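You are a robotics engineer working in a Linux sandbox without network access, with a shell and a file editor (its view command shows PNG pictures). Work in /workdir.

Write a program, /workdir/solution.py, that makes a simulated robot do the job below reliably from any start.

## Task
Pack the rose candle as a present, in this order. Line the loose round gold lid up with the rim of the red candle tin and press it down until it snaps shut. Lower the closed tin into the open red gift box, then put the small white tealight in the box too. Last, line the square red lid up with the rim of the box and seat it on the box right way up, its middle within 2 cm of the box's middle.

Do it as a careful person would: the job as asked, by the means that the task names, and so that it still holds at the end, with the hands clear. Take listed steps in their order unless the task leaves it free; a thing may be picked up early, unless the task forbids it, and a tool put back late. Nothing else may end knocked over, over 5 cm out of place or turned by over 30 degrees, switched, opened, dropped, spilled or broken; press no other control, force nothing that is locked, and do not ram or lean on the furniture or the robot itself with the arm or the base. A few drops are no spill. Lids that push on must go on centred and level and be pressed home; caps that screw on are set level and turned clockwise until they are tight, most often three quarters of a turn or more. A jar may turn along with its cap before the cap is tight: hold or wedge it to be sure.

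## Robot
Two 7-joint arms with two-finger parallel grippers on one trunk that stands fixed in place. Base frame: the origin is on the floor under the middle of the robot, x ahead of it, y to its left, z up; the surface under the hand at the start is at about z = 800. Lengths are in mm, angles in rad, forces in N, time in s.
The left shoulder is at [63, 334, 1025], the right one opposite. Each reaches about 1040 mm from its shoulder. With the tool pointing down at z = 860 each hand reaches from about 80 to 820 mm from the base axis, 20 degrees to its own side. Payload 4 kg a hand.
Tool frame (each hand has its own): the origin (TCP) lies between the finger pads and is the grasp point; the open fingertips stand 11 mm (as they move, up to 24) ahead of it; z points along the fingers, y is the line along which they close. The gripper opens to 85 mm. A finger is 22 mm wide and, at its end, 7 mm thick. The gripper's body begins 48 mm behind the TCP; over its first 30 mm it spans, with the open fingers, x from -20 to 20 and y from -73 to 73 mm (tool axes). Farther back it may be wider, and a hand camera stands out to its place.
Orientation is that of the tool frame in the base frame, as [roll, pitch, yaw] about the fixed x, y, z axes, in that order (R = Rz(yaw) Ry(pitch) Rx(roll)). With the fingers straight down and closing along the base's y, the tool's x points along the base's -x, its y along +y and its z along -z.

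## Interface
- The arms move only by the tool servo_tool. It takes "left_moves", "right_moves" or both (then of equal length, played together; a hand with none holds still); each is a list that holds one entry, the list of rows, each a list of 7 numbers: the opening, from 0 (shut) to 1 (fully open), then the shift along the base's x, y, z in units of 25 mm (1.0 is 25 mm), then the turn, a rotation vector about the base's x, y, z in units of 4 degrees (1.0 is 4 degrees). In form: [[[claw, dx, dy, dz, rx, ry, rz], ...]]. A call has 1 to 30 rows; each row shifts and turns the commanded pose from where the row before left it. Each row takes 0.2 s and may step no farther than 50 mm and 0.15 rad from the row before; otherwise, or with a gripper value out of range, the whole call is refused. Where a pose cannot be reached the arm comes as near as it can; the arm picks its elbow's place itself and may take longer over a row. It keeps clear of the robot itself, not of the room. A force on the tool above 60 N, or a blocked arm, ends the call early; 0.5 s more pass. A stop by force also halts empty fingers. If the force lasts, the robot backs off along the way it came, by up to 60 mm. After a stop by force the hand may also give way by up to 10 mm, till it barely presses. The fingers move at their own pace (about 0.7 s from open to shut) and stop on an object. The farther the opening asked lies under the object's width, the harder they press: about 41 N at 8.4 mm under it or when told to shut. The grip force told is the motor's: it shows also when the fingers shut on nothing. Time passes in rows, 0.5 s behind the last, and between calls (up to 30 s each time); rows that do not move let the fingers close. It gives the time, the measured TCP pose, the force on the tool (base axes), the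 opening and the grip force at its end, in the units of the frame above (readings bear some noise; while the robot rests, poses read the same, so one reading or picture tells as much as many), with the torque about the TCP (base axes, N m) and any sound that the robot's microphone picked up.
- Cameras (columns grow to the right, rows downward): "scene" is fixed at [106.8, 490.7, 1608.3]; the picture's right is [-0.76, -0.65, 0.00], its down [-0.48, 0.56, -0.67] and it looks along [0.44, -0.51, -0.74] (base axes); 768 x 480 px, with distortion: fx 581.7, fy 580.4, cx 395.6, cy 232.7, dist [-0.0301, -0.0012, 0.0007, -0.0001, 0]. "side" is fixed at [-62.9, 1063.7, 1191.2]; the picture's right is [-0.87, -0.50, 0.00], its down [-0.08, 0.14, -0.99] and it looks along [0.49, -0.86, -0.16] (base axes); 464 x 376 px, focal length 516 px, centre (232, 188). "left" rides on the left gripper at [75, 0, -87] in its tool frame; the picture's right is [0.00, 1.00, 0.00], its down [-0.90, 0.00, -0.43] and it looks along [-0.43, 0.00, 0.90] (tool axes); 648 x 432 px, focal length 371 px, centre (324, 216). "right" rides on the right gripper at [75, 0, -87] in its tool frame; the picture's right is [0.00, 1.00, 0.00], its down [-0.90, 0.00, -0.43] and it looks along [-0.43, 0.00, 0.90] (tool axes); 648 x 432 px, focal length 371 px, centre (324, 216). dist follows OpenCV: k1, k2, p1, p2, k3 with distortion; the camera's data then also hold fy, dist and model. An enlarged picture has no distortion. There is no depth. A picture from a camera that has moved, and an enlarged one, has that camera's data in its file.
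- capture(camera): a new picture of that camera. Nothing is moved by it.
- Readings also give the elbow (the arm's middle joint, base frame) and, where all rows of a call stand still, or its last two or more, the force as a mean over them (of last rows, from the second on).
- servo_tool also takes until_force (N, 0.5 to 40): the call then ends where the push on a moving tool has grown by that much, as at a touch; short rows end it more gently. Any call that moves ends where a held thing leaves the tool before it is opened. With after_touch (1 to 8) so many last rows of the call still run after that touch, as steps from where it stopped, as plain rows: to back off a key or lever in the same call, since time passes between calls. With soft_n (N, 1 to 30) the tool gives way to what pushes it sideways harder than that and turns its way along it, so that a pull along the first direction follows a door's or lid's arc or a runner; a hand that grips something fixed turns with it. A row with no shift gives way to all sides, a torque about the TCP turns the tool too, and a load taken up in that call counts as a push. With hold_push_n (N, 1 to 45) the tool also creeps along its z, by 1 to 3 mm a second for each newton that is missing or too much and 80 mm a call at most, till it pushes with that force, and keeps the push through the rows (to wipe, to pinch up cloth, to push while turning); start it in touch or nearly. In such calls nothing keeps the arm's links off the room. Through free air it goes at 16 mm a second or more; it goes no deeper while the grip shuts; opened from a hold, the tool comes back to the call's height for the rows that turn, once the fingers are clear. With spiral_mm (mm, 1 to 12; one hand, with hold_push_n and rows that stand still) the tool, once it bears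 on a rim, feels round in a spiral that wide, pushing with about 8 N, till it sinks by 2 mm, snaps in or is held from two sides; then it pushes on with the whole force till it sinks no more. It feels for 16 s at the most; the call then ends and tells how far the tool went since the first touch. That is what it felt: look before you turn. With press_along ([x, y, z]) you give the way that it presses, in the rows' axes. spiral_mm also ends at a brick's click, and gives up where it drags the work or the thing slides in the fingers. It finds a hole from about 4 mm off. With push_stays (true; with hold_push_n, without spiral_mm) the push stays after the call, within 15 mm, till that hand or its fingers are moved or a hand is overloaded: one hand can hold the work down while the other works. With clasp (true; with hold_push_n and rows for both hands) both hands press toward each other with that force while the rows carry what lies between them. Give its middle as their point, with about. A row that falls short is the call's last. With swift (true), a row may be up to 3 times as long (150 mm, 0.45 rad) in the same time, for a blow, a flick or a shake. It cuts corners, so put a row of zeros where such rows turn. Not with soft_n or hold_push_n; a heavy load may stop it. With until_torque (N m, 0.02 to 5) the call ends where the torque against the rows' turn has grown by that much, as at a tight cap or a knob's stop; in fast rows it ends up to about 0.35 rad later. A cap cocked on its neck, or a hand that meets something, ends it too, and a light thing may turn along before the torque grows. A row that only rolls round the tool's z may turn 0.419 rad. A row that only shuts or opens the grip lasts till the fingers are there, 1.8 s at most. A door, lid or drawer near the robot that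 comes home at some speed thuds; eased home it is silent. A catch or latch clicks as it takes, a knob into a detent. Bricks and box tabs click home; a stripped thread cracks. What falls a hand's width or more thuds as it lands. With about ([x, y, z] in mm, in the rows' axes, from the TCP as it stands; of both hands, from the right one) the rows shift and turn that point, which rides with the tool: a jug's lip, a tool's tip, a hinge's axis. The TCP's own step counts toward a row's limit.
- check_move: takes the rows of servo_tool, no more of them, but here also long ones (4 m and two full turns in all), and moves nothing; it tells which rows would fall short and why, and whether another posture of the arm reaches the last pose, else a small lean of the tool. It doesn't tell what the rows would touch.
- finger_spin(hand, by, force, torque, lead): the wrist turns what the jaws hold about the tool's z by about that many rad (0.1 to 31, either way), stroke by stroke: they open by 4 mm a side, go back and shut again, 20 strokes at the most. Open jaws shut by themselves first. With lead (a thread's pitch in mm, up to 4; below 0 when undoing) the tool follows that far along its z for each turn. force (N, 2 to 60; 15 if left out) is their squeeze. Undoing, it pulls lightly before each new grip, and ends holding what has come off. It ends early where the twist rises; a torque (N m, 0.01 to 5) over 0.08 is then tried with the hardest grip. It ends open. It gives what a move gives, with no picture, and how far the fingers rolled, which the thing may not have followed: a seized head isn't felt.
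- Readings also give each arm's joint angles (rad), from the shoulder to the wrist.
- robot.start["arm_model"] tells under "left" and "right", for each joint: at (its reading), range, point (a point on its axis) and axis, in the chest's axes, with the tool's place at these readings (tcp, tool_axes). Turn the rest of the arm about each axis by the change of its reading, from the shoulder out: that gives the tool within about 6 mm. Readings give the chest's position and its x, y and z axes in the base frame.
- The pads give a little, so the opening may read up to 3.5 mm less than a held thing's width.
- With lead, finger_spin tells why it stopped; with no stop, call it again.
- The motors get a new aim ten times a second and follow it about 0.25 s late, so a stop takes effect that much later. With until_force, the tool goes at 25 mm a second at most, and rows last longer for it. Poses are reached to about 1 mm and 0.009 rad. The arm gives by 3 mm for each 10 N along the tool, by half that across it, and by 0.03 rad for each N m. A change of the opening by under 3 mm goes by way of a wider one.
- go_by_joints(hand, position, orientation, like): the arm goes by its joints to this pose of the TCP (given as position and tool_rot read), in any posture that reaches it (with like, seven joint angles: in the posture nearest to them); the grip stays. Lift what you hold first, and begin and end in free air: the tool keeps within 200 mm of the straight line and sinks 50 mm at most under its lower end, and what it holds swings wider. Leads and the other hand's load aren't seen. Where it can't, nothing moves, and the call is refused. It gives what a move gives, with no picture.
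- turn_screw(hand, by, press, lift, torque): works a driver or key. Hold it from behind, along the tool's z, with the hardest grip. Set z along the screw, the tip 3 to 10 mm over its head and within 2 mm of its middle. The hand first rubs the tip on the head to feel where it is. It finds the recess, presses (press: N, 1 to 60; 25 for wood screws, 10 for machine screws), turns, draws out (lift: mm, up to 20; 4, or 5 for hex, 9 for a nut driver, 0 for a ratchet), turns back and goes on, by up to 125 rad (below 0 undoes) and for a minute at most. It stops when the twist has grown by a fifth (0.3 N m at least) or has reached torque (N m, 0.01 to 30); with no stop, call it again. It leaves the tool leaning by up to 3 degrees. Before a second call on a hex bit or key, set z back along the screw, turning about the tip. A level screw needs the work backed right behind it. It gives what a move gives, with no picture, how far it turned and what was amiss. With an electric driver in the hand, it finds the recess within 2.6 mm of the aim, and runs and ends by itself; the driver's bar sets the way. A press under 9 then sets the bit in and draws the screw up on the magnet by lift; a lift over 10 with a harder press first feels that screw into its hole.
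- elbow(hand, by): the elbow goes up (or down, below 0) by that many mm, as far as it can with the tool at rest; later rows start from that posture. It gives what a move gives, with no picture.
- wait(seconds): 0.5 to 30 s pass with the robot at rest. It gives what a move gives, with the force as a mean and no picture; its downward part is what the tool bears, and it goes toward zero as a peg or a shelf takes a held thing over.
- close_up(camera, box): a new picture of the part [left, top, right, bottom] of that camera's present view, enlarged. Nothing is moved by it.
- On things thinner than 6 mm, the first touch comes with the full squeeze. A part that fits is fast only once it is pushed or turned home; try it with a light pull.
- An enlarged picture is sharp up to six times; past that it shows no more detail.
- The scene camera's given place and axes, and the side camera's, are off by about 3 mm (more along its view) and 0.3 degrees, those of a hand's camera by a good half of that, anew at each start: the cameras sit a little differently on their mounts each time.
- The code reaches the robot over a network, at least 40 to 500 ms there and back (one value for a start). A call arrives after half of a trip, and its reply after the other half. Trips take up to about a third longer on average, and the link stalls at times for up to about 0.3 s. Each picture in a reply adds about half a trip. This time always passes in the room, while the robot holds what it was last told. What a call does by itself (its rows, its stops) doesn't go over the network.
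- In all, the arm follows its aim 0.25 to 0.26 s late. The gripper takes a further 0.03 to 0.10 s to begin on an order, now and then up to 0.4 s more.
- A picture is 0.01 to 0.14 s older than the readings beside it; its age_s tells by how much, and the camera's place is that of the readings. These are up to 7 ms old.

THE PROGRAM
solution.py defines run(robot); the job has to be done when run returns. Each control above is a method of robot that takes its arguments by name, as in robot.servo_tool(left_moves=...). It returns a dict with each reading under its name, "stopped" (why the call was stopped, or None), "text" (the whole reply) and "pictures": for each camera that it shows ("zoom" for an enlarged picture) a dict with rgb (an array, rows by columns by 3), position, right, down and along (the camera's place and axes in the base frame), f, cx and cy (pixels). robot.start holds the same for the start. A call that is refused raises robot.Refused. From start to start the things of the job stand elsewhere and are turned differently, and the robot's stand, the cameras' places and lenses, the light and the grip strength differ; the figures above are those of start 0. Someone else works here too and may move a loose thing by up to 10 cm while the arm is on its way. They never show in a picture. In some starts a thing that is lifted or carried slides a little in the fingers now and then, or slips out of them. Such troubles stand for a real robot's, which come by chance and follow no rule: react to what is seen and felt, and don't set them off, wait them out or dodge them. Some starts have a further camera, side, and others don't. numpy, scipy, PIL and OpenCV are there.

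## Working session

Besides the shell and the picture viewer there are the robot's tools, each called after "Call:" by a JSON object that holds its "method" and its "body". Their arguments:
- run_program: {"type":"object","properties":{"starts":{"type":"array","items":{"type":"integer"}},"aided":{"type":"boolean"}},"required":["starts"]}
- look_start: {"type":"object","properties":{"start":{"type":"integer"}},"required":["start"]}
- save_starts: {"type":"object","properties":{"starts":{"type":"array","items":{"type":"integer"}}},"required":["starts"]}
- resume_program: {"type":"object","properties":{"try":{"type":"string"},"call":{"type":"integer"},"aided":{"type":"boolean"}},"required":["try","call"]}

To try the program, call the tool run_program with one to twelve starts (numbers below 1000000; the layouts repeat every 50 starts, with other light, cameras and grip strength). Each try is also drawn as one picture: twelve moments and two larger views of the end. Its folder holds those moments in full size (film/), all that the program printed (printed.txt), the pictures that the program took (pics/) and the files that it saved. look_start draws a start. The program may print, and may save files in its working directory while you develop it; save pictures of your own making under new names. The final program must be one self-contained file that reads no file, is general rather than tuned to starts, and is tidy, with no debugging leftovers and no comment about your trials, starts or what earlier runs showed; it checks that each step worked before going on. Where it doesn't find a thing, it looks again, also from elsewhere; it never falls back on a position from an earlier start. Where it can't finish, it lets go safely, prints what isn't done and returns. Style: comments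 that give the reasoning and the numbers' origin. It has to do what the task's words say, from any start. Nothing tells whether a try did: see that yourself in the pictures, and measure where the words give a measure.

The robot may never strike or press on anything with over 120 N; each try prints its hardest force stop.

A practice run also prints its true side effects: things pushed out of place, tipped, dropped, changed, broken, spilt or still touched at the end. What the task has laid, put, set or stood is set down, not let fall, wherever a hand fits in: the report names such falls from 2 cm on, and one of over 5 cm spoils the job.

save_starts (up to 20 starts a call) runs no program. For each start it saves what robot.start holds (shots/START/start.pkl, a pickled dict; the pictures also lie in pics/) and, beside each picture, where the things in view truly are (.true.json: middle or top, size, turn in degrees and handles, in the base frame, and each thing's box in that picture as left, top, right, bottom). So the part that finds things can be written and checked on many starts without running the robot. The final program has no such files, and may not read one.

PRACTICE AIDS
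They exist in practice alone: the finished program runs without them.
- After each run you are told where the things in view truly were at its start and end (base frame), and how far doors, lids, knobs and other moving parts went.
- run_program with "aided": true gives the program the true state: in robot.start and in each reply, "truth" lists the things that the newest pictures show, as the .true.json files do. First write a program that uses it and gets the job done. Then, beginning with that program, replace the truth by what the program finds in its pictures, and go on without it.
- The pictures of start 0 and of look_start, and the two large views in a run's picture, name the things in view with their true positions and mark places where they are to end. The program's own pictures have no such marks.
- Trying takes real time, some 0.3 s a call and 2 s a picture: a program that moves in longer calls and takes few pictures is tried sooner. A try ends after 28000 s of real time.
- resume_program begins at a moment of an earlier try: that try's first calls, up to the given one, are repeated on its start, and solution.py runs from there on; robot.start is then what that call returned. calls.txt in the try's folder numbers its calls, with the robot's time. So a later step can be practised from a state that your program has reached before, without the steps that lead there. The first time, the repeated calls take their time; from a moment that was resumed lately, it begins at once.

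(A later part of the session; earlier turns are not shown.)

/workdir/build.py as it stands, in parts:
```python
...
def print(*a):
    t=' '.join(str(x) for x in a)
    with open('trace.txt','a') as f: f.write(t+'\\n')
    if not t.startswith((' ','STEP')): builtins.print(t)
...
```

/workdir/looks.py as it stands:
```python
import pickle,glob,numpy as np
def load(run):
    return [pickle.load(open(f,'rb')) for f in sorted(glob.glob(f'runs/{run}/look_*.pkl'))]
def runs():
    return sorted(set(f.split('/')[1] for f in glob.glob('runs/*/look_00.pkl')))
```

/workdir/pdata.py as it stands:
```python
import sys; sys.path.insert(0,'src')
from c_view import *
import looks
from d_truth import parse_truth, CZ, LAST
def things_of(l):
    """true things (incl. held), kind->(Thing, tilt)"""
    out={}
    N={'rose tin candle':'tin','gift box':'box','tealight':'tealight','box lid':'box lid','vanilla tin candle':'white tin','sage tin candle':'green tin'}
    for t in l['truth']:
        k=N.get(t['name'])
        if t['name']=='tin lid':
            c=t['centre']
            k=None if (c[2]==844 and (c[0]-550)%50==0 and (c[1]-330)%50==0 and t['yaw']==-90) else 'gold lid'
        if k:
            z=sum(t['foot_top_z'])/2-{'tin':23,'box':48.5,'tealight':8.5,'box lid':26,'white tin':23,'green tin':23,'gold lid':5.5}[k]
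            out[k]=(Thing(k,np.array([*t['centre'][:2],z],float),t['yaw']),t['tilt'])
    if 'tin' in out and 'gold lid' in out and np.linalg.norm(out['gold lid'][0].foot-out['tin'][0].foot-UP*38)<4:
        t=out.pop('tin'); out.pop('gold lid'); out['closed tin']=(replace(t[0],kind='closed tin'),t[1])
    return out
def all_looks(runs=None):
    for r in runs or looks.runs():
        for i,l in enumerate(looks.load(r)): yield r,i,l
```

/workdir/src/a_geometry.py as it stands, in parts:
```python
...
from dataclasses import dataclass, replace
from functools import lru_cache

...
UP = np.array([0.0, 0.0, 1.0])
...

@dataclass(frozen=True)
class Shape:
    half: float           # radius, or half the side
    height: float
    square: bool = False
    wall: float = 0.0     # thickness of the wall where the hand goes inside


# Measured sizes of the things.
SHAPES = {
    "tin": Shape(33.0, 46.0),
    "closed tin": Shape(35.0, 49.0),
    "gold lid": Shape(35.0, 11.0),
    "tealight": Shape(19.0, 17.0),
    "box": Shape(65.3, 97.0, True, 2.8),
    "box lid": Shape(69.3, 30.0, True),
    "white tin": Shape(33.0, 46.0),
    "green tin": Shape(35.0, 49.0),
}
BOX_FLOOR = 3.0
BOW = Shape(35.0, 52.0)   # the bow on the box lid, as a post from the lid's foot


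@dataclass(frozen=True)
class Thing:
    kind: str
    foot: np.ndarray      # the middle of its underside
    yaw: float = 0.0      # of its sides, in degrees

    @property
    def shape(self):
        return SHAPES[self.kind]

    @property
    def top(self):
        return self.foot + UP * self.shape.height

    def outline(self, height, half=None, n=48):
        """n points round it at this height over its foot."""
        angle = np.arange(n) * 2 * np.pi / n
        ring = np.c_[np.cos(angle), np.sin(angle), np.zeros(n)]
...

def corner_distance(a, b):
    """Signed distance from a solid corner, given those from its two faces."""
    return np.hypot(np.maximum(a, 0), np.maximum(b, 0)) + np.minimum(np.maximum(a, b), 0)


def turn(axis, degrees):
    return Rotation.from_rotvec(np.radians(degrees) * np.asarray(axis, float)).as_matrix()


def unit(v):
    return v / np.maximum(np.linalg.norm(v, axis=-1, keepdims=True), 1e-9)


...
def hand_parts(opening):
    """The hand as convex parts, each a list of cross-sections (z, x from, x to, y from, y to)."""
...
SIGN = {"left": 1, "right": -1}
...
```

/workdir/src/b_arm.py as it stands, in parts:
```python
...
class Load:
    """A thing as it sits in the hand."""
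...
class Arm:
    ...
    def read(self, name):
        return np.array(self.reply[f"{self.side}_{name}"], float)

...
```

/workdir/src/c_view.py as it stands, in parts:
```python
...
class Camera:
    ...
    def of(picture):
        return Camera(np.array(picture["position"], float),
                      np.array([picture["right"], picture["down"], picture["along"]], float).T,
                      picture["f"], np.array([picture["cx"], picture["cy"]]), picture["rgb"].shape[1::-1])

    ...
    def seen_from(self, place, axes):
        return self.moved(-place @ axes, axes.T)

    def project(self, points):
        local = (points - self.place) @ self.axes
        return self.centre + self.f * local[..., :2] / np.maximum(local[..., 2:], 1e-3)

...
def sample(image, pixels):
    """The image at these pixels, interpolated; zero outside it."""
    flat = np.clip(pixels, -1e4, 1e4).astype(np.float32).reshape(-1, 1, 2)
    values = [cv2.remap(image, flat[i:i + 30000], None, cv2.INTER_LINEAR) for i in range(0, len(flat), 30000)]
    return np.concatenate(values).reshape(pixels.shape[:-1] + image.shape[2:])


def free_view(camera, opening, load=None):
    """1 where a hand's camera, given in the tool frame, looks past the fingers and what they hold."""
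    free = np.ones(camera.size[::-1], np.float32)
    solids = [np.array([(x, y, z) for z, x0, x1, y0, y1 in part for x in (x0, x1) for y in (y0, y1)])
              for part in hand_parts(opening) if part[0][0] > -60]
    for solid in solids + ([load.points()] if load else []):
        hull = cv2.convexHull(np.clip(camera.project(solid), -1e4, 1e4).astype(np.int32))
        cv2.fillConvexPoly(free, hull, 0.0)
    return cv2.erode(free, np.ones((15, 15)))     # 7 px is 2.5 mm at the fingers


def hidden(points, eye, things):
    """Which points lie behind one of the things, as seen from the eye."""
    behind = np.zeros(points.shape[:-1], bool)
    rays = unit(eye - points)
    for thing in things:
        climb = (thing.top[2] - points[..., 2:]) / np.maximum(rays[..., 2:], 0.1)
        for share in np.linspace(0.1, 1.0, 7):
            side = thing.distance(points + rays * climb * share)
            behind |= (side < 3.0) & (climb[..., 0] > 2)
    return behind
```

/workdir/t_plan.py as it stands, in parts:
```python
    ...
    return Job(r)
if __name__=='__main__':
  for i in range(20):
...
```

View /tmp/m.png

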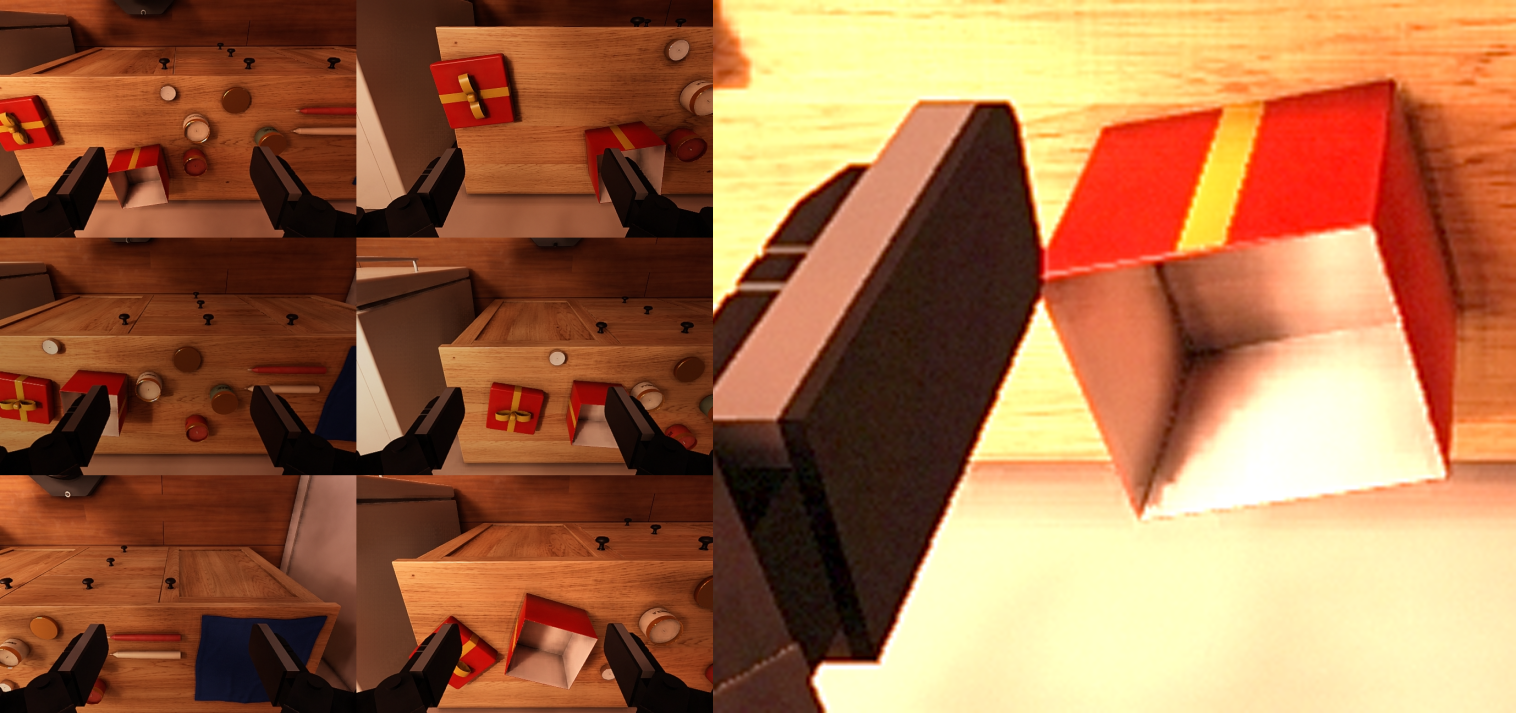

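```bash
cd /workdir; cp -r src src_aided; python3 - <<'E'
s=open('src/a_geometry.py').read()
a=s.index('@dataclass(frozen=True)\nclass Shape'); b=s.index('def corner_distance')
new='''@dataclass(frozen=True)
class Shape:
    half: float           # radius, or half the side
    height: float
    top: str = ""         # the colour seen from above
    bands: tuple = ()     # its side from the foot up: (colour, half, height it reaches)
    square: bool = False
    wall: float = 0.0     # thickness of the wall where the hand goes inside


def tin_shape(colour, wax=None):
    """A candle tin, open if its wax is named. It has a gold band at the rim."""
    bands = (colour, 33.0, 34.0), ("gold", 33.0, 46.0) if wax else ("gold", 35.0, 49.0)
    return Shape(*bands[1][1:], wax or "gold", bands)


# Measured sizes of the things, from the easiest to see to the hardest.
SHAPES = {
    "box": Shape(65.3, 97.0, "white", (("red", 65.3, 97.0),), True, 2.8),
    "box lid": Shape(69.3, 30.0, "red", (("red", 69.3, 30.0),), True),
    "white tin": tin_shape("white", wax="white"),
    "green tin": tin_shape("green"),
    "closed tin": tin_shape("rose"),
    "tin": tin_shape("rose", wax="rose"),
    "gold lid": Shape(35.0, 11.0, "gold", (("gold", 35.0, 11.0),)),
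    "tealight": Shape(19.0, 17.0, "white", (("", 19.0, 17.0),)),      # its cup mirrors the table
}
BOX_FLOOR = 3.0
BOW = Shape(35.0, 52.0)   # the bow on the box lid, as a post from the lid's foot
RIBBON = 9.0              # half the width of the ribbon, which runs along the lid's y


@dataclass(frozen=True)
class Thing:
    kind: str
    foot: np.ndarray      # the middle of its underside
    yaw: float = 0.0      # of its sides, in degrees
    tilt: tuple = (0.0, 0.0)      # about the base's x and y, in degrees

    @property
    def shape(self):
        return SHAPES[self.kind]

    @cached_property
    def axes(self):
        return turn([*self.tilt, 0], 1) @ turn(UP, self.yaw)

    @property
    def top(self):
        return self.foot + self.axes[:, 2] * self.shape.height

    def outline(self, height, half=None, n=32):
        """n points round it at this height over its foot."""
        angle = np.arange(n) * 2 * np.pi / n
        ring = np.c_[np.cos(angle), np.sin(angle), np.zeros(n)]
        if self.shape.square:
            ring /= np.abs(ring).max(1, keepdims=True)
        return self.foot + (UP * height + (half or self.shape.half) * ring) @ self.axes.T

    def distance(self, points):
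        """Signed distance of points from its body."""
        local = (points - self.foot) @ self.axes
        gaps = []
        for shape in (self.shape, BOW) if self.kind == "box lid" else (self.shape,):
            side = side_distance(shape, local)
            if shape.wall:
                side = abs(side + shape.wall / 2) - shape.wall / 2
            gaps.append(corner_distance(side, abs(local[..., 2] - shape.height / 2) - shape.height / 2))
        return np.min(gaps, 0)

    def covers(self, point, margin=0.0):
        """Whether a point lies within its outline, as seen from above."""
        return side_distance(self.shape, (point - self.foot) @ self.axes) < margin


def side_distance(shape, local):
    if shape.square:
        return corner_distance(abs(local[..., 0]) - shape.half, abs(local[..., 1]) - shape.half)
    return np.hypot(local[..., 0], local[..., 1]) - shape.half


'''
s=s[:a]+new+s[b:]
s=s.replace('from functools import lru_cache','from functools import cached_property, lru_cache')
open('src/a_geometry.py','w').write(s)

s=open('src/c_view.py').read()
a=s.index('def free_view')
s=s[:a]+'''def free_view(camera, opening, load=None):
    """1 where a camera, given in a hand's tool frame, looks past that hand and what it holds."""
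    free = np.ones(camera.size[::-1], np.float32)
    solids = [np.array([(x, y, z) for z, x0, x1, y0, y1 in part for x in (x0, x1) for y in (y0, y1)])
              for part in hand_parts(opening)]
    for solid in solids + ([load.points()] if load else []):
        if ((solid - camera.place) @ camera.axes[:, 2]).min() > 5:
            hull = cv2.convexHull(np.clip(camera.project(solid), -1e4, 1e4).astype(np.int32))
            cv2.fillConvexPoly(free, hull, 0.0)
    return cv2.erode(free, np.ones((13, 13)))     # 6 px is 2 mm at the fingers


def hidden(points, eye, things):
    """Which points lie behind one of the things, as seen from the eye."""
    behind = np.zeros(points.shape[:-1], bool)
    for thing in things:
        start = (points - thing.foot) @ thing.axes
        rays = unit(eye - points) @ thing.axes
        rays /= np.maximum(rays[..., 2:], 0.1)
        for shape in (thing.shape, BOW) if thing.kind == "box lid" else (thing.shape,):
            # Follow each ray through the heights that the thing takes up.
            heights = np.linspace(np.maximum(start[..., 2:], 0), shape.height, 8)
            side = side_distance(shape, start + rays * (heights - start[..., 2:]))
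            within = (side_distance(shape, start) < 0) & (shape.wall > 0)
            behind |= np.where(within, side[-1] > -shape.wall - 2, side.min(0) < 2) & (start[..., 2] < shape.height - 2)
    return behind
'''
open('src/c_view.py','w').write(s)
E
cat > src/d_match.py <<'E'
from c_view import *  #DEV


# Each colour is a streak from lit to shaded in the plane of log(R/G) and log(G/B), counted from the
# table's wood, which takes out the camera's cast. Measured on the things under this room's lamps.
COLOURS = {
    "wood": ((-0.25, -0.17), (0.22, 0.17)),
    "white": ((-0.55, -0.63), (0.10, -0.27)),
    "green": ((-0.47, -0.28), (-0.33, -0.03)),
    "gold": ((0.25, 0.45), (0.10, 1.50)),      # the yellow ribbon is its far end
    "rose": ((0.45, -0.32), (1.20, 0.00)),
    "red": ((1.30, 0.00), (3.00, -0.30)),
}
WOOD = np.array([0.72, 0.80])


class Look:
    """One picture, ready to be matched against."""

    def __init__(self, rgb, camera, free, wood=WOOD):
        self.camera, self.free = camera, free
        self.rgb = cv2.GaussianBlur(rgb.astype(np.float32), (0, 0), 1.1)
        self.hue = -np.diff(np.log(self.rgb + 1), axis=2)
        self.wood = wood

    @cached_property
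    def colours(self):
        """For each colour, how surely each pixel has it."""
        near = {}
        for name, (lit, shaded) in COLOURS.items():
            offset, streak = self.hue - self.wood - lit, np.subtract(shaded, lit)
            along = (offset @ streak / (streak @ streak)).clip(0, 1)
            near[name] = 1 / (((offset - along[..., None] * streak) ** 2).sum(2) + 0.06 ** 2) ** 2
        total = sum(near.values()) + 1 / 0.45 ** 4      # farther than 0.45 from all is none of them
        colours = {name: (value / total).astype(np.float32) for name, value in near.items()}
        for name, other in ("rose", "red"), ("red", "rose"):      # in deep shade and in glare they meet
            colours[name] = ((near[name] + 0.6 * near[other]) / total).astype(np.float32)
        return colours

    def sees(self, points, others=()):
        seen = sample(self.free, self.camera.project(points))
        return seen * ~hidden(points, self.camera.place, others)

    def colour(self, name, points):
        return sample(self.colours[name], self.camera.project(points))

    def steps(self, segments, offsets, others=()):
        """How sharp a step in colour runs beside each segment, at these offsets in mm: 0 to 1.

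        Also gives which segments are in view, and for each the shift in space that is such a mm.
        """
        points = np.linspace(segments[:, 0], segments[:, 1], 9, axis=1)[:, 1::2]
        sight = points.mean(1) - self.camera.place
        across = unit(np.cross(segments[:, 1] - segments[:, 0], sight))
        pixels = self.camera.project(points[:, :, None] + offsets[:, None] * across[:, None, None])
        pixel = unit(pixels[:, :, -1:] - pixels[:, :, :1])
        # The sign is kept along a segment, so that the wood's grain cancels out.
        before, after = (sample(self.rgb, pixels + k * pixel).mean(1) for k in (-1, 1))
        level = (sample(self.rgb, pixels - 3 * pixel) + sample(self.rgb, pixels + 3 * pixel)).mean(1) / 2
        step = (after - before) / (level + 8)
        size = np.sqrt((step ** 2).mean(2) + 6 * step.var(2))      # a change of hue is seldom a shadow
        size *= sample(self.free, pixels).min(1)
        return size / (size + 0.2), self.sees(points, others).min(1) > 0.5, across


def facets(ring, eye):
    """The outward normals of a ring's segments, and which of them face the eye or eyes."""
    sides = np.roll(ring, -1, 0) - ring
    normals = unit(np.cross(sides, np.cross(sides[0], sides[len(ring) // 4])))
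    return normals, ((eye[..., None, :] - ring) * normals).sum(-1) > 0


def edges(thing, eye):
    """The edges of a thing that show from the eye, as segments."""
    def segments(ring):
        return np.stack([ring, np.roll(ring, -1, 0)], 1)

    found, low = [], 0.0
    for _, half, high in thing.shape.bands:
        under, over = thing.outline(low, half), thing.outline(high, half)
        facing = facets(under, eye)[1]
        found.append(segments(under)[facing])
        posts = np.linspace(under, over, int((high - low) / (0.25 * half)) + 2)[:, facing != np.roll(facing, 1)]
        found.append(np.stack([posts[:-1], posts[1:]], 2).reshape(-1, 2, 3))
        low = high
    found.append(segments(over))
    if thing.kind == "box lid":
        for x, y in itertools.product((-RIBBON, RIBBON), (-60, -45, 30, 45)):
            found.append(thing.top + np.array([[[x, y, 0], [x, y + 15, 0]]]) @ thing.axes.T)
    return np.concatenate(found)


def best_shift(steps, offsets, slopes, spread):
    """The change of pose that lays most segments on steps, by drawing ever closer round the best draws.

    slopes tells how far each segment moves for each coordinate, spread how far off each may be.
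    """
    random = np.random.default_rng(0)
    mean, scatter = np.zeros(len(spread)), np.eye(len(spread))
    for _ in range(10):
        draws = mean + random.standard_normal((600, len(spread))) @ scatter
        columns = ((draws * spread) @ slopes.T - offsets[0]) / (offsets[1] - offsets[0])
        rows = np.broadcast_to(np.arange(len(steps)), columns.shape)
        worth = sample(steps, np.stack([columns, rows], 2)).sum(1) - 0.15 * (draws ** 2).sum(1)
        best = draws[np.argsort(-worth)[:30]]
        mean, scatter = best.mean(0), 1.3 * np.linalg.qr(best - best.mean(0), mode="r") / np.sqrt(len(best))
    return mean * spread


def fit(looks, thing, spread, others=()):
    """Lay a thing's edges on those in the pictures. spread: how far x, y, z (mm) and its turns about
    them (degrees) may be off. Gives the thing and how sharp its edges are there."""
    offsets = np.linspace(-9, 9, 73)
    for _ in range(2):
        steps, slopes = [], []
        for look in looks:
            segments = edges(thing, look.camera.place)
            found, seen, across = look.steps(segments, offsets, others)
            steps.append(found[seen])
            slopes.append(np.c_[across, np.radians(np.cross(segments.mean(1) - thing.foot, across))][seen])
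        steps, slopes = np.concatenate(steps), np.concatenate(slopes)
        if len(steps) < 8:
            return thing, 0.0
        change = best_shift(steps, offsets, slopes, np.array(spread, float))
        thing = Thing(thing.kind, thing.foot + change[:3], thing.yaw + change[5], tuple(thing.tilt + change[3:5]))
    return thing, np.mean([np.interp(at, offsets, row) for at, row in zip(slopes @ change, steps)])


def likeness(looks, thing, shifts, others=()):
    """How well the colours in the pictures suit a thing, for each of these shifts of it: up to 1.

    Its faces must have their colours, and the ground just outside its outline must not. Also gives
    how much of it is seen, as a number of whole views.
    """
    shape = thing.shape
    rim = thing.outline(shape.height, n=16)
    top = np.vstack([thing.outline(shape.height, shape.half * share, n) for share, n in ((0.4, 8), (0.8, 16))])
    worth, weight = np.zeros((2, 3, len(shifts)))
    for look in looks:
        normals, facing = facets(rim, look.camera.place - shifts)
        middles = (rim + np.roll(rim, -1, 0)) / 2
        side, _, high = shape.bands[0]
        tests = [(0, shape.top, top, 1.0),
                 (2, shape.top, middles + 6 * normals, ~facing),
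                 (2, side or shape.top, middles + 6 * normals + thing.foot - thing.top, facing)]
        if thing.kind == "box lid":
            band = abs((top - thing.foot) @ thing.axes[:, 0]) < RIBBON + 4
            tests[:1] = [(0, "red", top[~band], 1.0), (1, "gold", top[band], 3.0)]
        elif side:
            inner = thing.outline(high / 2, shape.bands[0][1], 16)
            squarely = (unit(look.camera.place - shifts[:, None] - inner) * normals).sum(2).clip(0)
            tests.append((1, side, (inner + np.roll(inner, -1, 0)) / 2, 6 * squarely))
        for part, colour, points, counts in tests:
            points = points + shifts[:, None]
            seen = look.sees(points, others) * counts
            worth[part] += (seen * look.colour(colour, points)).sum(1)
            weight[part] += seen.sum(1)
    face, side, ground = (worth + [[1], [1], [2]]) / (weight + [[3], [2], [4]])
    if not shape.bands[0][0]:
        side = face
    return np.sqrt(face * side) * (1 - ground), weight[0] / len(top)
E
cat > t_fit.py <<'E'
from pdata import *
from d_match import *
import time
def mk(l,mount_shift=np.zeros(3),noload=False):
    cam=Camera.of(l['picture']); p,R=l['frame']
    cam=replace(cam,place=cam.place+R@mount_shift)
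    load=Load(**l['load']) if l['load'] and not noload else None
    o=l['other']
    free=free_view(cam.seen_from(p,R),l['opening'],load)*free_view(cam.seen_from(*o['frame']),o['opening'])
    return Look(l['picture']['rgb'],cam,free)
def draw(look,things,im=None,z=2):
    if im is None: im=cv2.resize((255*(look.rgb/255*1.3).clip(0,1)**.8*(.6+.4*look.free[...,None]))[...,::-1].astype(np.uint8),None,fx=z,fy=z,interpolation=cv2.INTER_CUBIC)
    for t in things:
        for s in (look.camera.project(edges(t,look.camera.place))+.5)*z-.5:
            s=np.clip(s,-1e4,1e4); m=s[0]+(s[1]-s[0])*.6
            cv2.line(im,tuple((s[0]*16).astype(int).tolist()),tuple((m*16).astype(int).tolist()),(255,255,0),1,cv2.LINE_AA,4)
    return im
if __name__=='__main__':
    np.set_printoptions(suppress=True,precision=1,linewidth=200)
    rows={}
    for r,i,l in all_looks():
        if not l['why'].startswith('find'): continue
        k=l['why'][5:]; T=things_of(l)
        if k not in T or T[k][1]>2: continue
        t=T[k][0]; look=mk(l); others=[v[0] for kk,v in T.items() if kk!=k and not (l['load'] and kk==l['load']['kind'])]
        t0=time.time()
        f,q=fit([look],t,(3,3,3,0,0,3*t.shape.square),others)
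        lk,seen=likeness([look],f,np.zeros((1,3)),others)
        e=(f.foot-t.foot)@l['frame'][1]
        rows.setdefault(k+(' far' if np.linalg.norm(look.camera.place-t.top)>330 else '')+(' L' if l['load'] else ''),[]).append([*e,f.yaw-t.yaw,q*10,lk[0]*10,seen[0]*10,(time.time()-t0)*10])
    for k,v in rows.items():
        v=np.array(v); print(k,len(v),'mean',v.mean(0),'std',v.std(0),'min',v[:,4:7].min(0))
E
OMP_NUM_THREADS=1 python3 t_fit.py
```

```text
gold lid 27 mean [-0.1 -0.2  1.6  0.   6.1  6.9 10.   2.1] std [1.1 0.9 2.  0.  0.4 1.  0.  0.4] min [ 5.2  4.9 10. ]
tin L 27 mean [ 0.4 -1.9  2.5  0.   6.3  7.3 10.   2.2] std [1.1 1.4 2.1 0.  0.3 0.7 0.  0.4] min [ 5.9  4.7 10. ]
closed tin 46 mean [-0.3 -0.3  0.5  0.   5.8  6.7 10.   2.1] std [1.5 1.1 2.2 0.  0.4 1.6 0.  0.3] min [ 5.  4. 10.]
box L 37 mean [ 0.  -0.2  0.1  0.1  7.2  4.6  5.2  1.9] std [1.5 1.3 2.8 0.4 0.4 0.6 1.5 0.3] min [6.4 3.  2.9]
tealight 21 mean [-0.8 -0.7  3.7  0.   6.5  8.1 10.   2. ] std [1.7 1.4 2.7 0.  0.5 0.3 0.  0.3] min [ 5.6  6.9 10. ]
box lid 19 mean [-1.  -0.6  2.8  0.   7.   5.   7.7  2. ] std [1.7 1.7 2.3 0.3 0.4 1.3 0.7 0.4] min [6.1 2.  6.2]
box far 17 mean [ 0.  -1.   0.6  0.2  7.1  4.2  2.4  2. ] std [1.4 1.5 2.  0.6 0.2 1.1 0.7 0.3] min [6.7 2.  1.7]
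box lid far 17 mean [-0.1 -1.3  4.9 -0.1  6.9  4.6  7.9  2.1] std [1.5 1.9 2.8 0.4 0.3 0.5 0.2 0.4] min [6.2 3.8 7.5]
```

```bash
cd /workdir; cat > t_show.py <<'E'
from t_fit import *
def crop(look,t,im,z,S=460):
    px=look.camera.project(np.vstack([t.outline(0),t.outline(t.shape.height)])).clip(0,look.camera.size)*z
    c=(px.min(0)+px.max(0))/2; h=(px.max(0)-px.min(0)).max()*.58
    M=np.array([[S/2/h,0,S/2-c[0]*S/2/h],[0,S/2/h,S/2-c[1]*S/2/h]])
    return cv2.warpAffine(im,M,(S,S),flags=cv2.INTER_AREA)
if __name__=='__main__':
    L=looks.load(sys.argv[1]); out=[]
    for i,k,nl in [(4,'gold lid',0),(5,'tin',0),(5,'gold lid',1),(6,'closed tin',0),(8,'closed tin',1),(9,'tealight',0),(11,'box lid',0),(13,'box lid',0)]:
        l=L[i]; T=things_of(l); look=mk(l,noload=nl); look.rgb=l['picture']['rgb'].astype(np.float32)
        f,q=fit([mk(l,noload=nl)],T[k][0],(3,3,3,0,0,3*T[k][0].shape.square))
        out.append(crop(look,f,draw(look,[f],z=4),4))
    cv2.imwrite('/tmp/m.png',np.vstack([np.hstack(out[:4]),np.hstack(out[4:])]))
E
python3 t_show.py 011_start7
```

```text
(no output)
```

View /tmp/m.png

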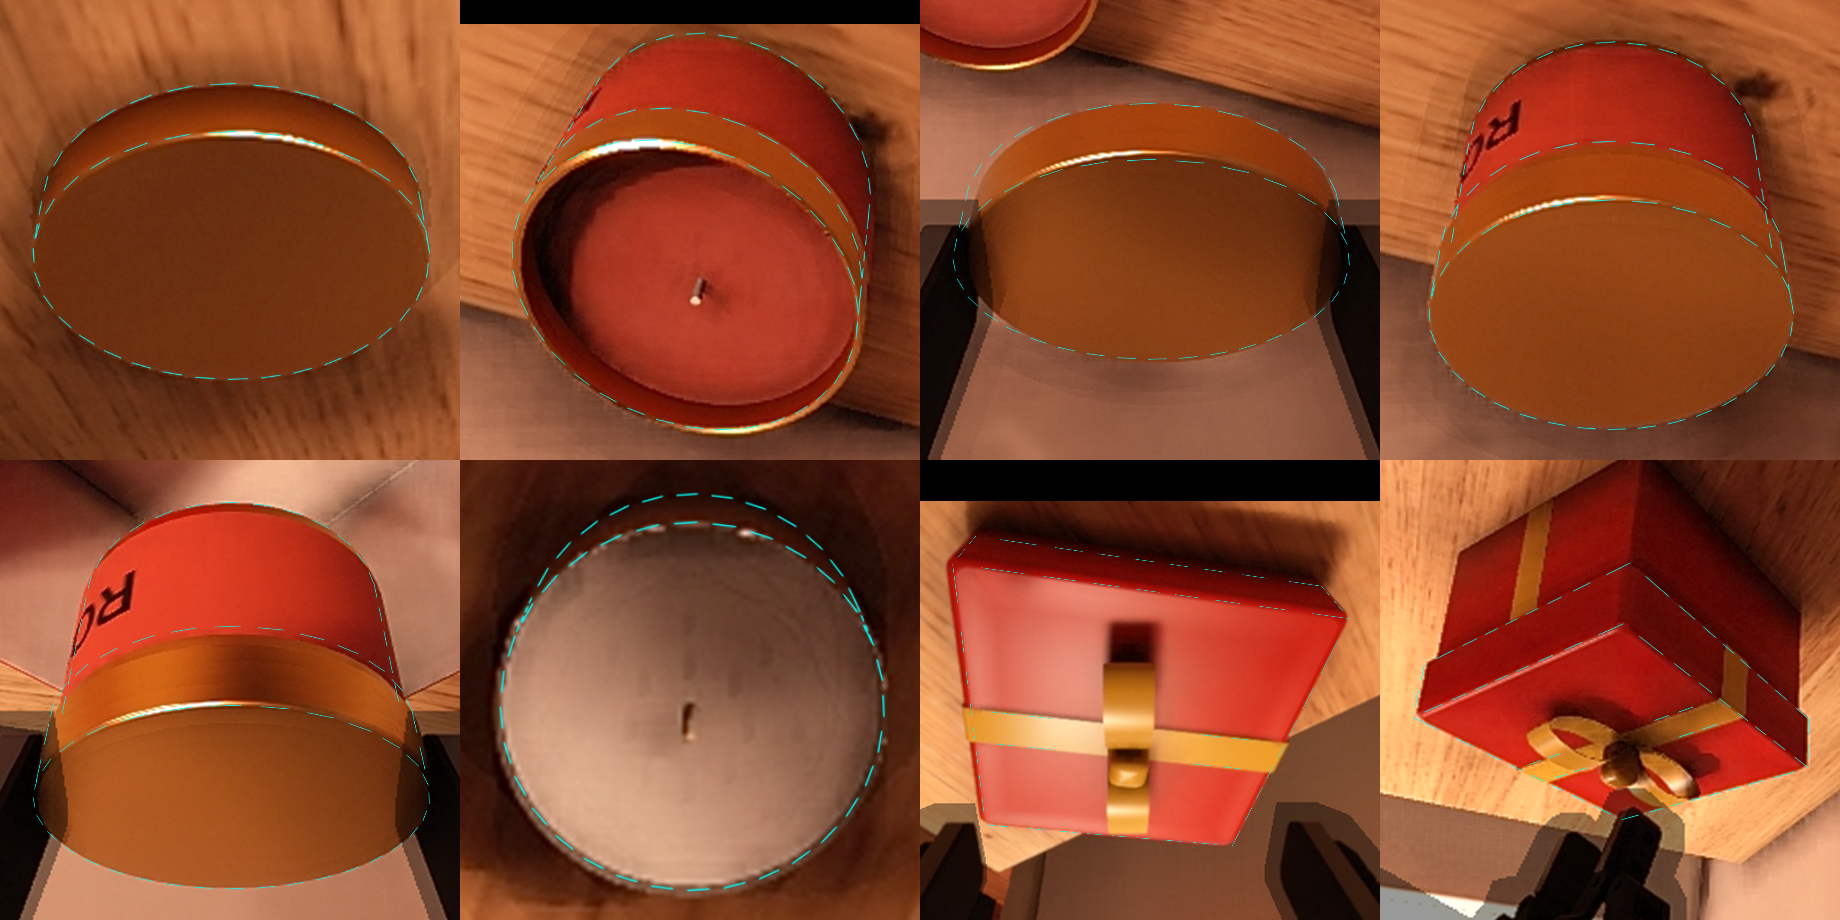

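```bash
cd /workdir; cat > t_finger.py <<'E'
from t_fit import *
import pickle
np.set_printoptions(suppress=True,precision=2,linewidth=200)
def finger_edges(P):
    a,t,hx,i,o,l=P
    def line(p,q,n): pts=np.linspace(p,q,n+1); return np.stack([pts[:-1],pts[1:]],1)
    G=[]
    for s in(-1,1):
        G+=[line((-hx,s*a,t-l+3),(-hx,s*a,t-3),4), line((-hx+3,s*a,t),(hx-3,s*a,t),3), line((hx,s*(a+i+.7),t),(hx,s*(a+o-.7),t),2),
            line((hx,s*(a+i),t-l+3),(hx,s*(a+i),t-3),4), line((hx,s*(a+o),t-l+3),(hx,s*(a+o),t-3),4), line((hx,s*(a+i+.7),t-l),(hx,s*(a+o-.7),t-l),2)]
    return G
if __name__=='__main__':
    LK=[]
    for s in range(20):
        d=pickle.load(open(f'shots/{s}/start.pkl','rb'))
        for side in SIGN:
            cam=Camera.of(d['pictures'][side]).seen_from(np.array(d[side+'_position']),Rotation.from_euler('xyz',d[side+'_tool_rot']).as_matrix())
            LK.append(Look(d['pictures'][side]['rgb'],cam,np.ones((432,648),np.float32)))
    print(np.std([l.camera.place for l in LK],0),LK[0].camera.place)
    P=np.array([42.6,11.2,11,1.5,7,38.]); off=np.linspace(-6,6,121)
    for it in range(5):
        G=finger_edges(P); seg=np.concatenate(G); gid=np.concatenate([[j%6]*len(g) for j,g in enumerate(G)])
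        JP=np.stack([(np.concatenate(finger_edges(P+np.eye(6)[k]*.01))-seg).mean(1)/.01 for k in range(6)],2)
        E=[];prof=[];Q=[]
        for look in LK:
            e=np.zeros(3)
            for _ in range(2):
                st,seen,ac=look.steps(seg+e,off); c=best_shift(st,off,ac,np.array([1.7]*3)); e+=c
            st,seen,ac=look.steps(seg+e,off); E.append(e); prof.append(st); Q.append(st[:,60].mean())
        E=np.array(E); prof=np.mean(prof,0)
        pk=off[50+prof[:,50:71].argmax(1)]+ac@E.mean(0)
        A=np.einsum('ij,ijk->ik',ac,JP); dP=np.linalg.lstsq(A,pk,rcond=.02)[0]; 
        print(P,'mean',E.mean(0),'std',E.std(0),'res',np.array([np.abs((pk-A@dP)[gid==j]).mean() for j in range(6)]),'str',np.array([prof[gid==j].max(1).mean() for j in range(6)]),min(Q)); P=P+dP
    print(E[:12])
E
OMP_NUM_THREADS=1 python3 t_finger.py
```

```text
[0.27 0.39 0.45] [ 75.3    0.28 -87.9 ]
[42.6 11.2 11.   1.5  7.  38. ] mean [ 0.31 -0.41 -0.17] std [1.33 1.08 2.06] res [0.41 0.41 0.34 0.31 0.31 0.  ] str [0.79 0.74 0.65 0.77 0.78 0.66] 0.6447959
[42.71 10.8  10.54  2.    7.21 36.87] mean [-0.03 -0.42  0.02] std [1.34 1.09 2.15] res [0.39 0.44 0.   0.33 0.31 0.  ] str [0.79 0.75 0.66 0.78 0.78 0.66] 0.6553502
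[42.34 10.11  9.78  2.88  8.16 35.3 ] mean [ 0.   -0.42  0.01] std [1.35 1.09 2.15] res [0.37 0.42 0.   0.34 0.33 0.05] str [0.79 0.76 0.67 0.78 0.78 0.7 ] 0.6907415
[42.3   9.95  9.65  3.02  8.31 34.94] mean [-0.   -0.42  0.02] std [1.35 1.09 2.15] res [0.37 0.4  0.   0.34 0.33 0.  ] str [0.79 0.76 0.67 0.78 0.78 0.7 ] 0.694815
[42.31  9.98  9.64  3.02  8.31 34.94] mean [-0.01 -0.42  0.01] std [1.35 1.09 2.15] res [0.39 0.38 0.   0.34 0.33 0.  ] str [0.79 0.76 0.67 0.78 0.78 0.7 ] 0.694566
[[ 1.77  0.48 -0.62]
 [-1.96 -0.55  4.07]
 [-1.47 -0.41  2.26]
 [ 1.37 -2.86 -3.26]
 [-0.88 -1.33  0.43]
 [ 1.64 -1.02 -1.  ]
 [ 0.08 -1.56 -1.18]
 [ 0.22 -1.57  2.42]
 [-2.   -0.22  2.62]
 [-3.56 -0.41  2.13]
 [ 2.53  1.32 -3.08]
 [ 0.77 -1.29 -1.02]]
```

```bash
cd /workdir; sed -i 's/np.array(\[picture\["cx"\], picture\["cy"\]\])/np.array([picture["cx"], picture["cy"]]) - 0.5/' src/c_view.py; cat > t_rings.py <<'E'
from t_fit import *
from t_finger import finger_edges
import pickle,os
np.set_printoptions(suppress=True,precision=2,linewidth=200)
off=np.linspace(-6,6,121)
FP=[42.6,10.4,10.0,2.6,7.9,36]
def finger_shift(ls):
    seg=np.concatenate(finger_edges(FP)); e=np.zeros(3)
    LK=[Look(l['picture']['rgb'],Camera.of(l['picture']).seen_from(*l['frame']),np.ones((432,648),np.float32)) for l in ls]
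    for _ in range(2):
        o=[k.steps(seg+e,off) for k in LK]
        e+=best_shift(np.concatenate([x[0] for x in o]),off,np.concatenate([x[2] for x in o]),np.array([2.]*3))
    return e
def shifts():
    S={}
    for r in looks.runs():
        L=looks.load(r)
        for side in SIGN:
            ls=[l for l in L if l['side']==side and l['why']=='scan' and l['opening']>84][:2]
            if ls: S[r,side]=finger_shift(ls)
    return S
if __name__=='__main__':
    S=shifts(); print(np.mean(list(S.values()),0),np.std(list(S.values()),0))
    rows={}; prof={}
    for r,i,l in all_looks():
        if not l['why'].startswith('find'): continue
        T=things_of(l)
        for k,nl in [(l['why'][5:],0)]+([(l['load']['kind'],1)] if l['load'] else []):
            if k not in T or T[k][1]>2: continue
            t=T[k][0]; look=mk(l,-S[r,l['side']],nl); others=[v[0] for kk,v in T.items() if kk!=k and not (l['load'] and kk==l['load']['kind'])]
            f,q=fit([look],t,(3,3,3,0,0,3*t.shape.square),others)
            name=k+(' far' if np.linalg.norm(look.camera.place-t.top)>330 else '')+(' held' if nl else '')
            rows.setdefault(name,[]).append([*(f.foot-t.foot)@l['frame'][1],f.yaw-t.yaw,q])
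            f2,q=fit([look],t,(3,3,0,0,0,3*t.shape.square),others)
            rows[name][-1]+=list(((f2.foot-t.foot)@l['frame'][1])[:2])
    for k,v in rows.items():
        v=np.array(v); print(k,len(v),'mean',v.mean(0),'std',v.std(0))
E
OMP_NUM_THREADS=1 python3 t_rings.py
```

```text
[-0.68 -0.08  0.37] [1.41 1.06 2.07]
gold lid 27 mean [-0.14 -0.15  1.87  0.    0.61  0.56 -0.29] std [0.37 0.34 0.41 0.   0.04 0.32 0.3 ]
tin 27 mean [ 0.37 -1.8   2.8   0.    0.63  0.55 -0.67] std [0.37 0.9  1.49 0.   0.03 0.34 0.52]
gold lid held 26 mean [-0.33 -0.26  1.3   0.    0.64  0.32 -0.11] std [0.37 0.42 0.42 0.   0.04 0.57 0.37]
closed tin 46 mean [-0.43 -0.22  1.05  0.    0.58 -0.12 -0.21] std [0.76 0.47 0.72 0.   0.04 0.78 0.48]
box 37 mean [0.01 0.09 0.99 0.08 0.73 0.27 0.22] std [0.73 0.59 1.78 0.36 0.04 0.7  0.8 ]
closed tin held 19 mean [-0.4  -0.07  1.07  0.    0.62  0.19 -0.09] std [1.12 0.49 0.51 0.   0.06 0.79 0.47]
tealight 21 mean [-0.94 -0.02  4.21  0.    0.65  0.95  0.09] std [1.85 0.64 2.31 0.   0.05 0.53 0.52]
tealight held 18 mean [-0.16  0.06  1.25  0.    0.63  0.39  0.06] std [1.06 0.44 1.94 0.   0.03 0.42 0.48]
box lid 19 mean [-0.2  -0.07  1.86  0.07  0.7   0.55  0.  ] std [0.92 0.96 1.22 0.26 0.04 0.6  1.  ]
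box far 17 mean [-0.23 -0.45  1.08  0.24  0.71 -0.26 -0.38] std [0.72 0.87 1.61 0.56 0.02 0.79 0.73]
box lid far 17 mean [-0.41 -0.56  5.29  0.04  0.7   0.62 -0.48] std [0.84 1.51 1.73 0.48 0.03 0.75 0.79]
```

```bash
cd /workdir; sed -i 's/^FP=.*/FP=[42.3,10.0,9.65,3.0,8.3,35]/' t_rings.py; cat > t_rings2.py <<'E'
from t_rings import *
S=shifts(); pickle.dump(S,open('/tmp/S.pkl','wb')); print(np.mean(list(S.values()),0))
D={}
for r,i,l in all_looks():
    if not l['why'].startswith('find'): continue
    T=things_of(l)
    for k,nl in [(l['why'][5:],0)]+([(l['load']['kind'],1)] if l['load'] else []):
        if k not in T or T[k][1]>1: continue
        look=mk(l,-S[r,l['side']],nl); others=[v[0] for kk,v in T.items() if kk!=k and not (l['load'] and kk==l['load']['kind'])]
        D.setdefault(k,[]).append((look,T[k][0],others))
off=np.linspace(-3.5,3.5,29)
def prof(k,half,z,part):
    P=[]
    for look,t,others in D[k]:
        ring=t.outline(z,half); n,f=facets(ring,look.camera.place); seg=np.stack([ring,np.roll(ring,-1,0)],1)
        c=(n*unit((look.camera.place-ring)*(1,1,0))).sum(1)
        m={'near':f&(c>.6),'far':~f&(c<-.6),'flank':abs(c+.2)<.4}[part]
        if not m.any(): continue
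        st,seen,ac=look.steps(seg[m],off,others)
        sg=(ac*(n[m]+(UP*(-1 if part=='near' else 1 if part=='far' else 0)))).sum(1)>0     # + = away from the thing's picture centre
        P.append(np.where(sg[:,None],st,st[:,::-1])[seen])
    p=np.concatenate(P).mean(0); pk=[j for j in range(1,28) if p[j]>=p[j-1] and p[j]>p[j+1] and p[j]>.35]
    print(f'{k:10s} r{half} z{z} {part:5s}',[(round(off[j]+.125*(p[j+1]-p[j-1])/(2*p[j]-p[j+1]-p[j-1]),2),round(float(p[j]),2)) for j in pk])
for k,rings in {'gold lid':[(35,0),(35,11)],'tin':[(33,0),(33,34),(33,46)],'closed tin':[(33,0),(35,38),(35,49)],'tealight':[(19,0),(19,17)],'box':[(65.3,0),(65.3,97)],'box lid':[(69.3,0),(69.3,30)]}.items():
    for h,z in rings: prof(k,h,z,'near')
    prof(k,h,z,'far'); prof(k,h,z,'flank')
E
OMP_NUM_THREADS=1 python3 t_rings2.py | sed 's/np.float64//g'
```

```text
[-0.38 -0.09  0.05]
gold lid   r35 z0 near  [((-0.08), 0.67)]
gold lid   r35 z11 near  [((-0.39), 0.66), ((0.3), 0.67)]
gold lid   r35 z11 far   [((-0.83), 0.53)]
gold lid   r35 z11 flank [((-0.52), 0.56)]
tin        r33 z0 near  [((-0.8), 0.63)]
tin        r33 z34 near  [((0.02), 0.59)]
tin        r33 z46 near  [((-0.96), 0.74), ((0.21), 0.65)]
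tin        r33 z46 far   [((-1.23), 0.7)]
tin        r33 z46 flank [((-1.45), 0.64), ((-0.81), 0.64)]
closed tin r33 z0 near  [((-0.95), 0.66)]
closed tin r35 z38 near  [((0.22), 0.55)]
closed tin r35 z49 near  [((-0.23), 0.63)]
closed tin r35 z49 far   [((-0.46), 0.55)]
closed tin r35 z49 flank [((-0.15), 0.54)]
tealight   r19 z0 near  [((0.05), 0.52)]
tealight   r19 z17 near  [((0.71), 0.61)]
tealight   r19 z17 far   [((-1.7), 0.54), ((-0.62), 0.57)]
tealight   r19 z17 flank [((-0.16), 0.61)]
box        r65.3 z0 near  [((0.08), 0.59)]
box        r65.3 z97 near  [((-0.77), 0.72)]
box        r65.3 z97 far   [((-0.55), 0.63)]
box        r65.3 z97 flank [((-0.83), 0.72), ((0.63), 0.58)]
box lid    r69.3 z0 near  [((-0.04), 0.56)]
box lid    r69.3 z30 near  [((-1.55), 0.52), ((0.14), 0.55)]
box lid    r69.3 z30 far   [((-1.13), 0.67)]
box lid    r69.3 z30 flank [((-1.14), 0.63)]
```

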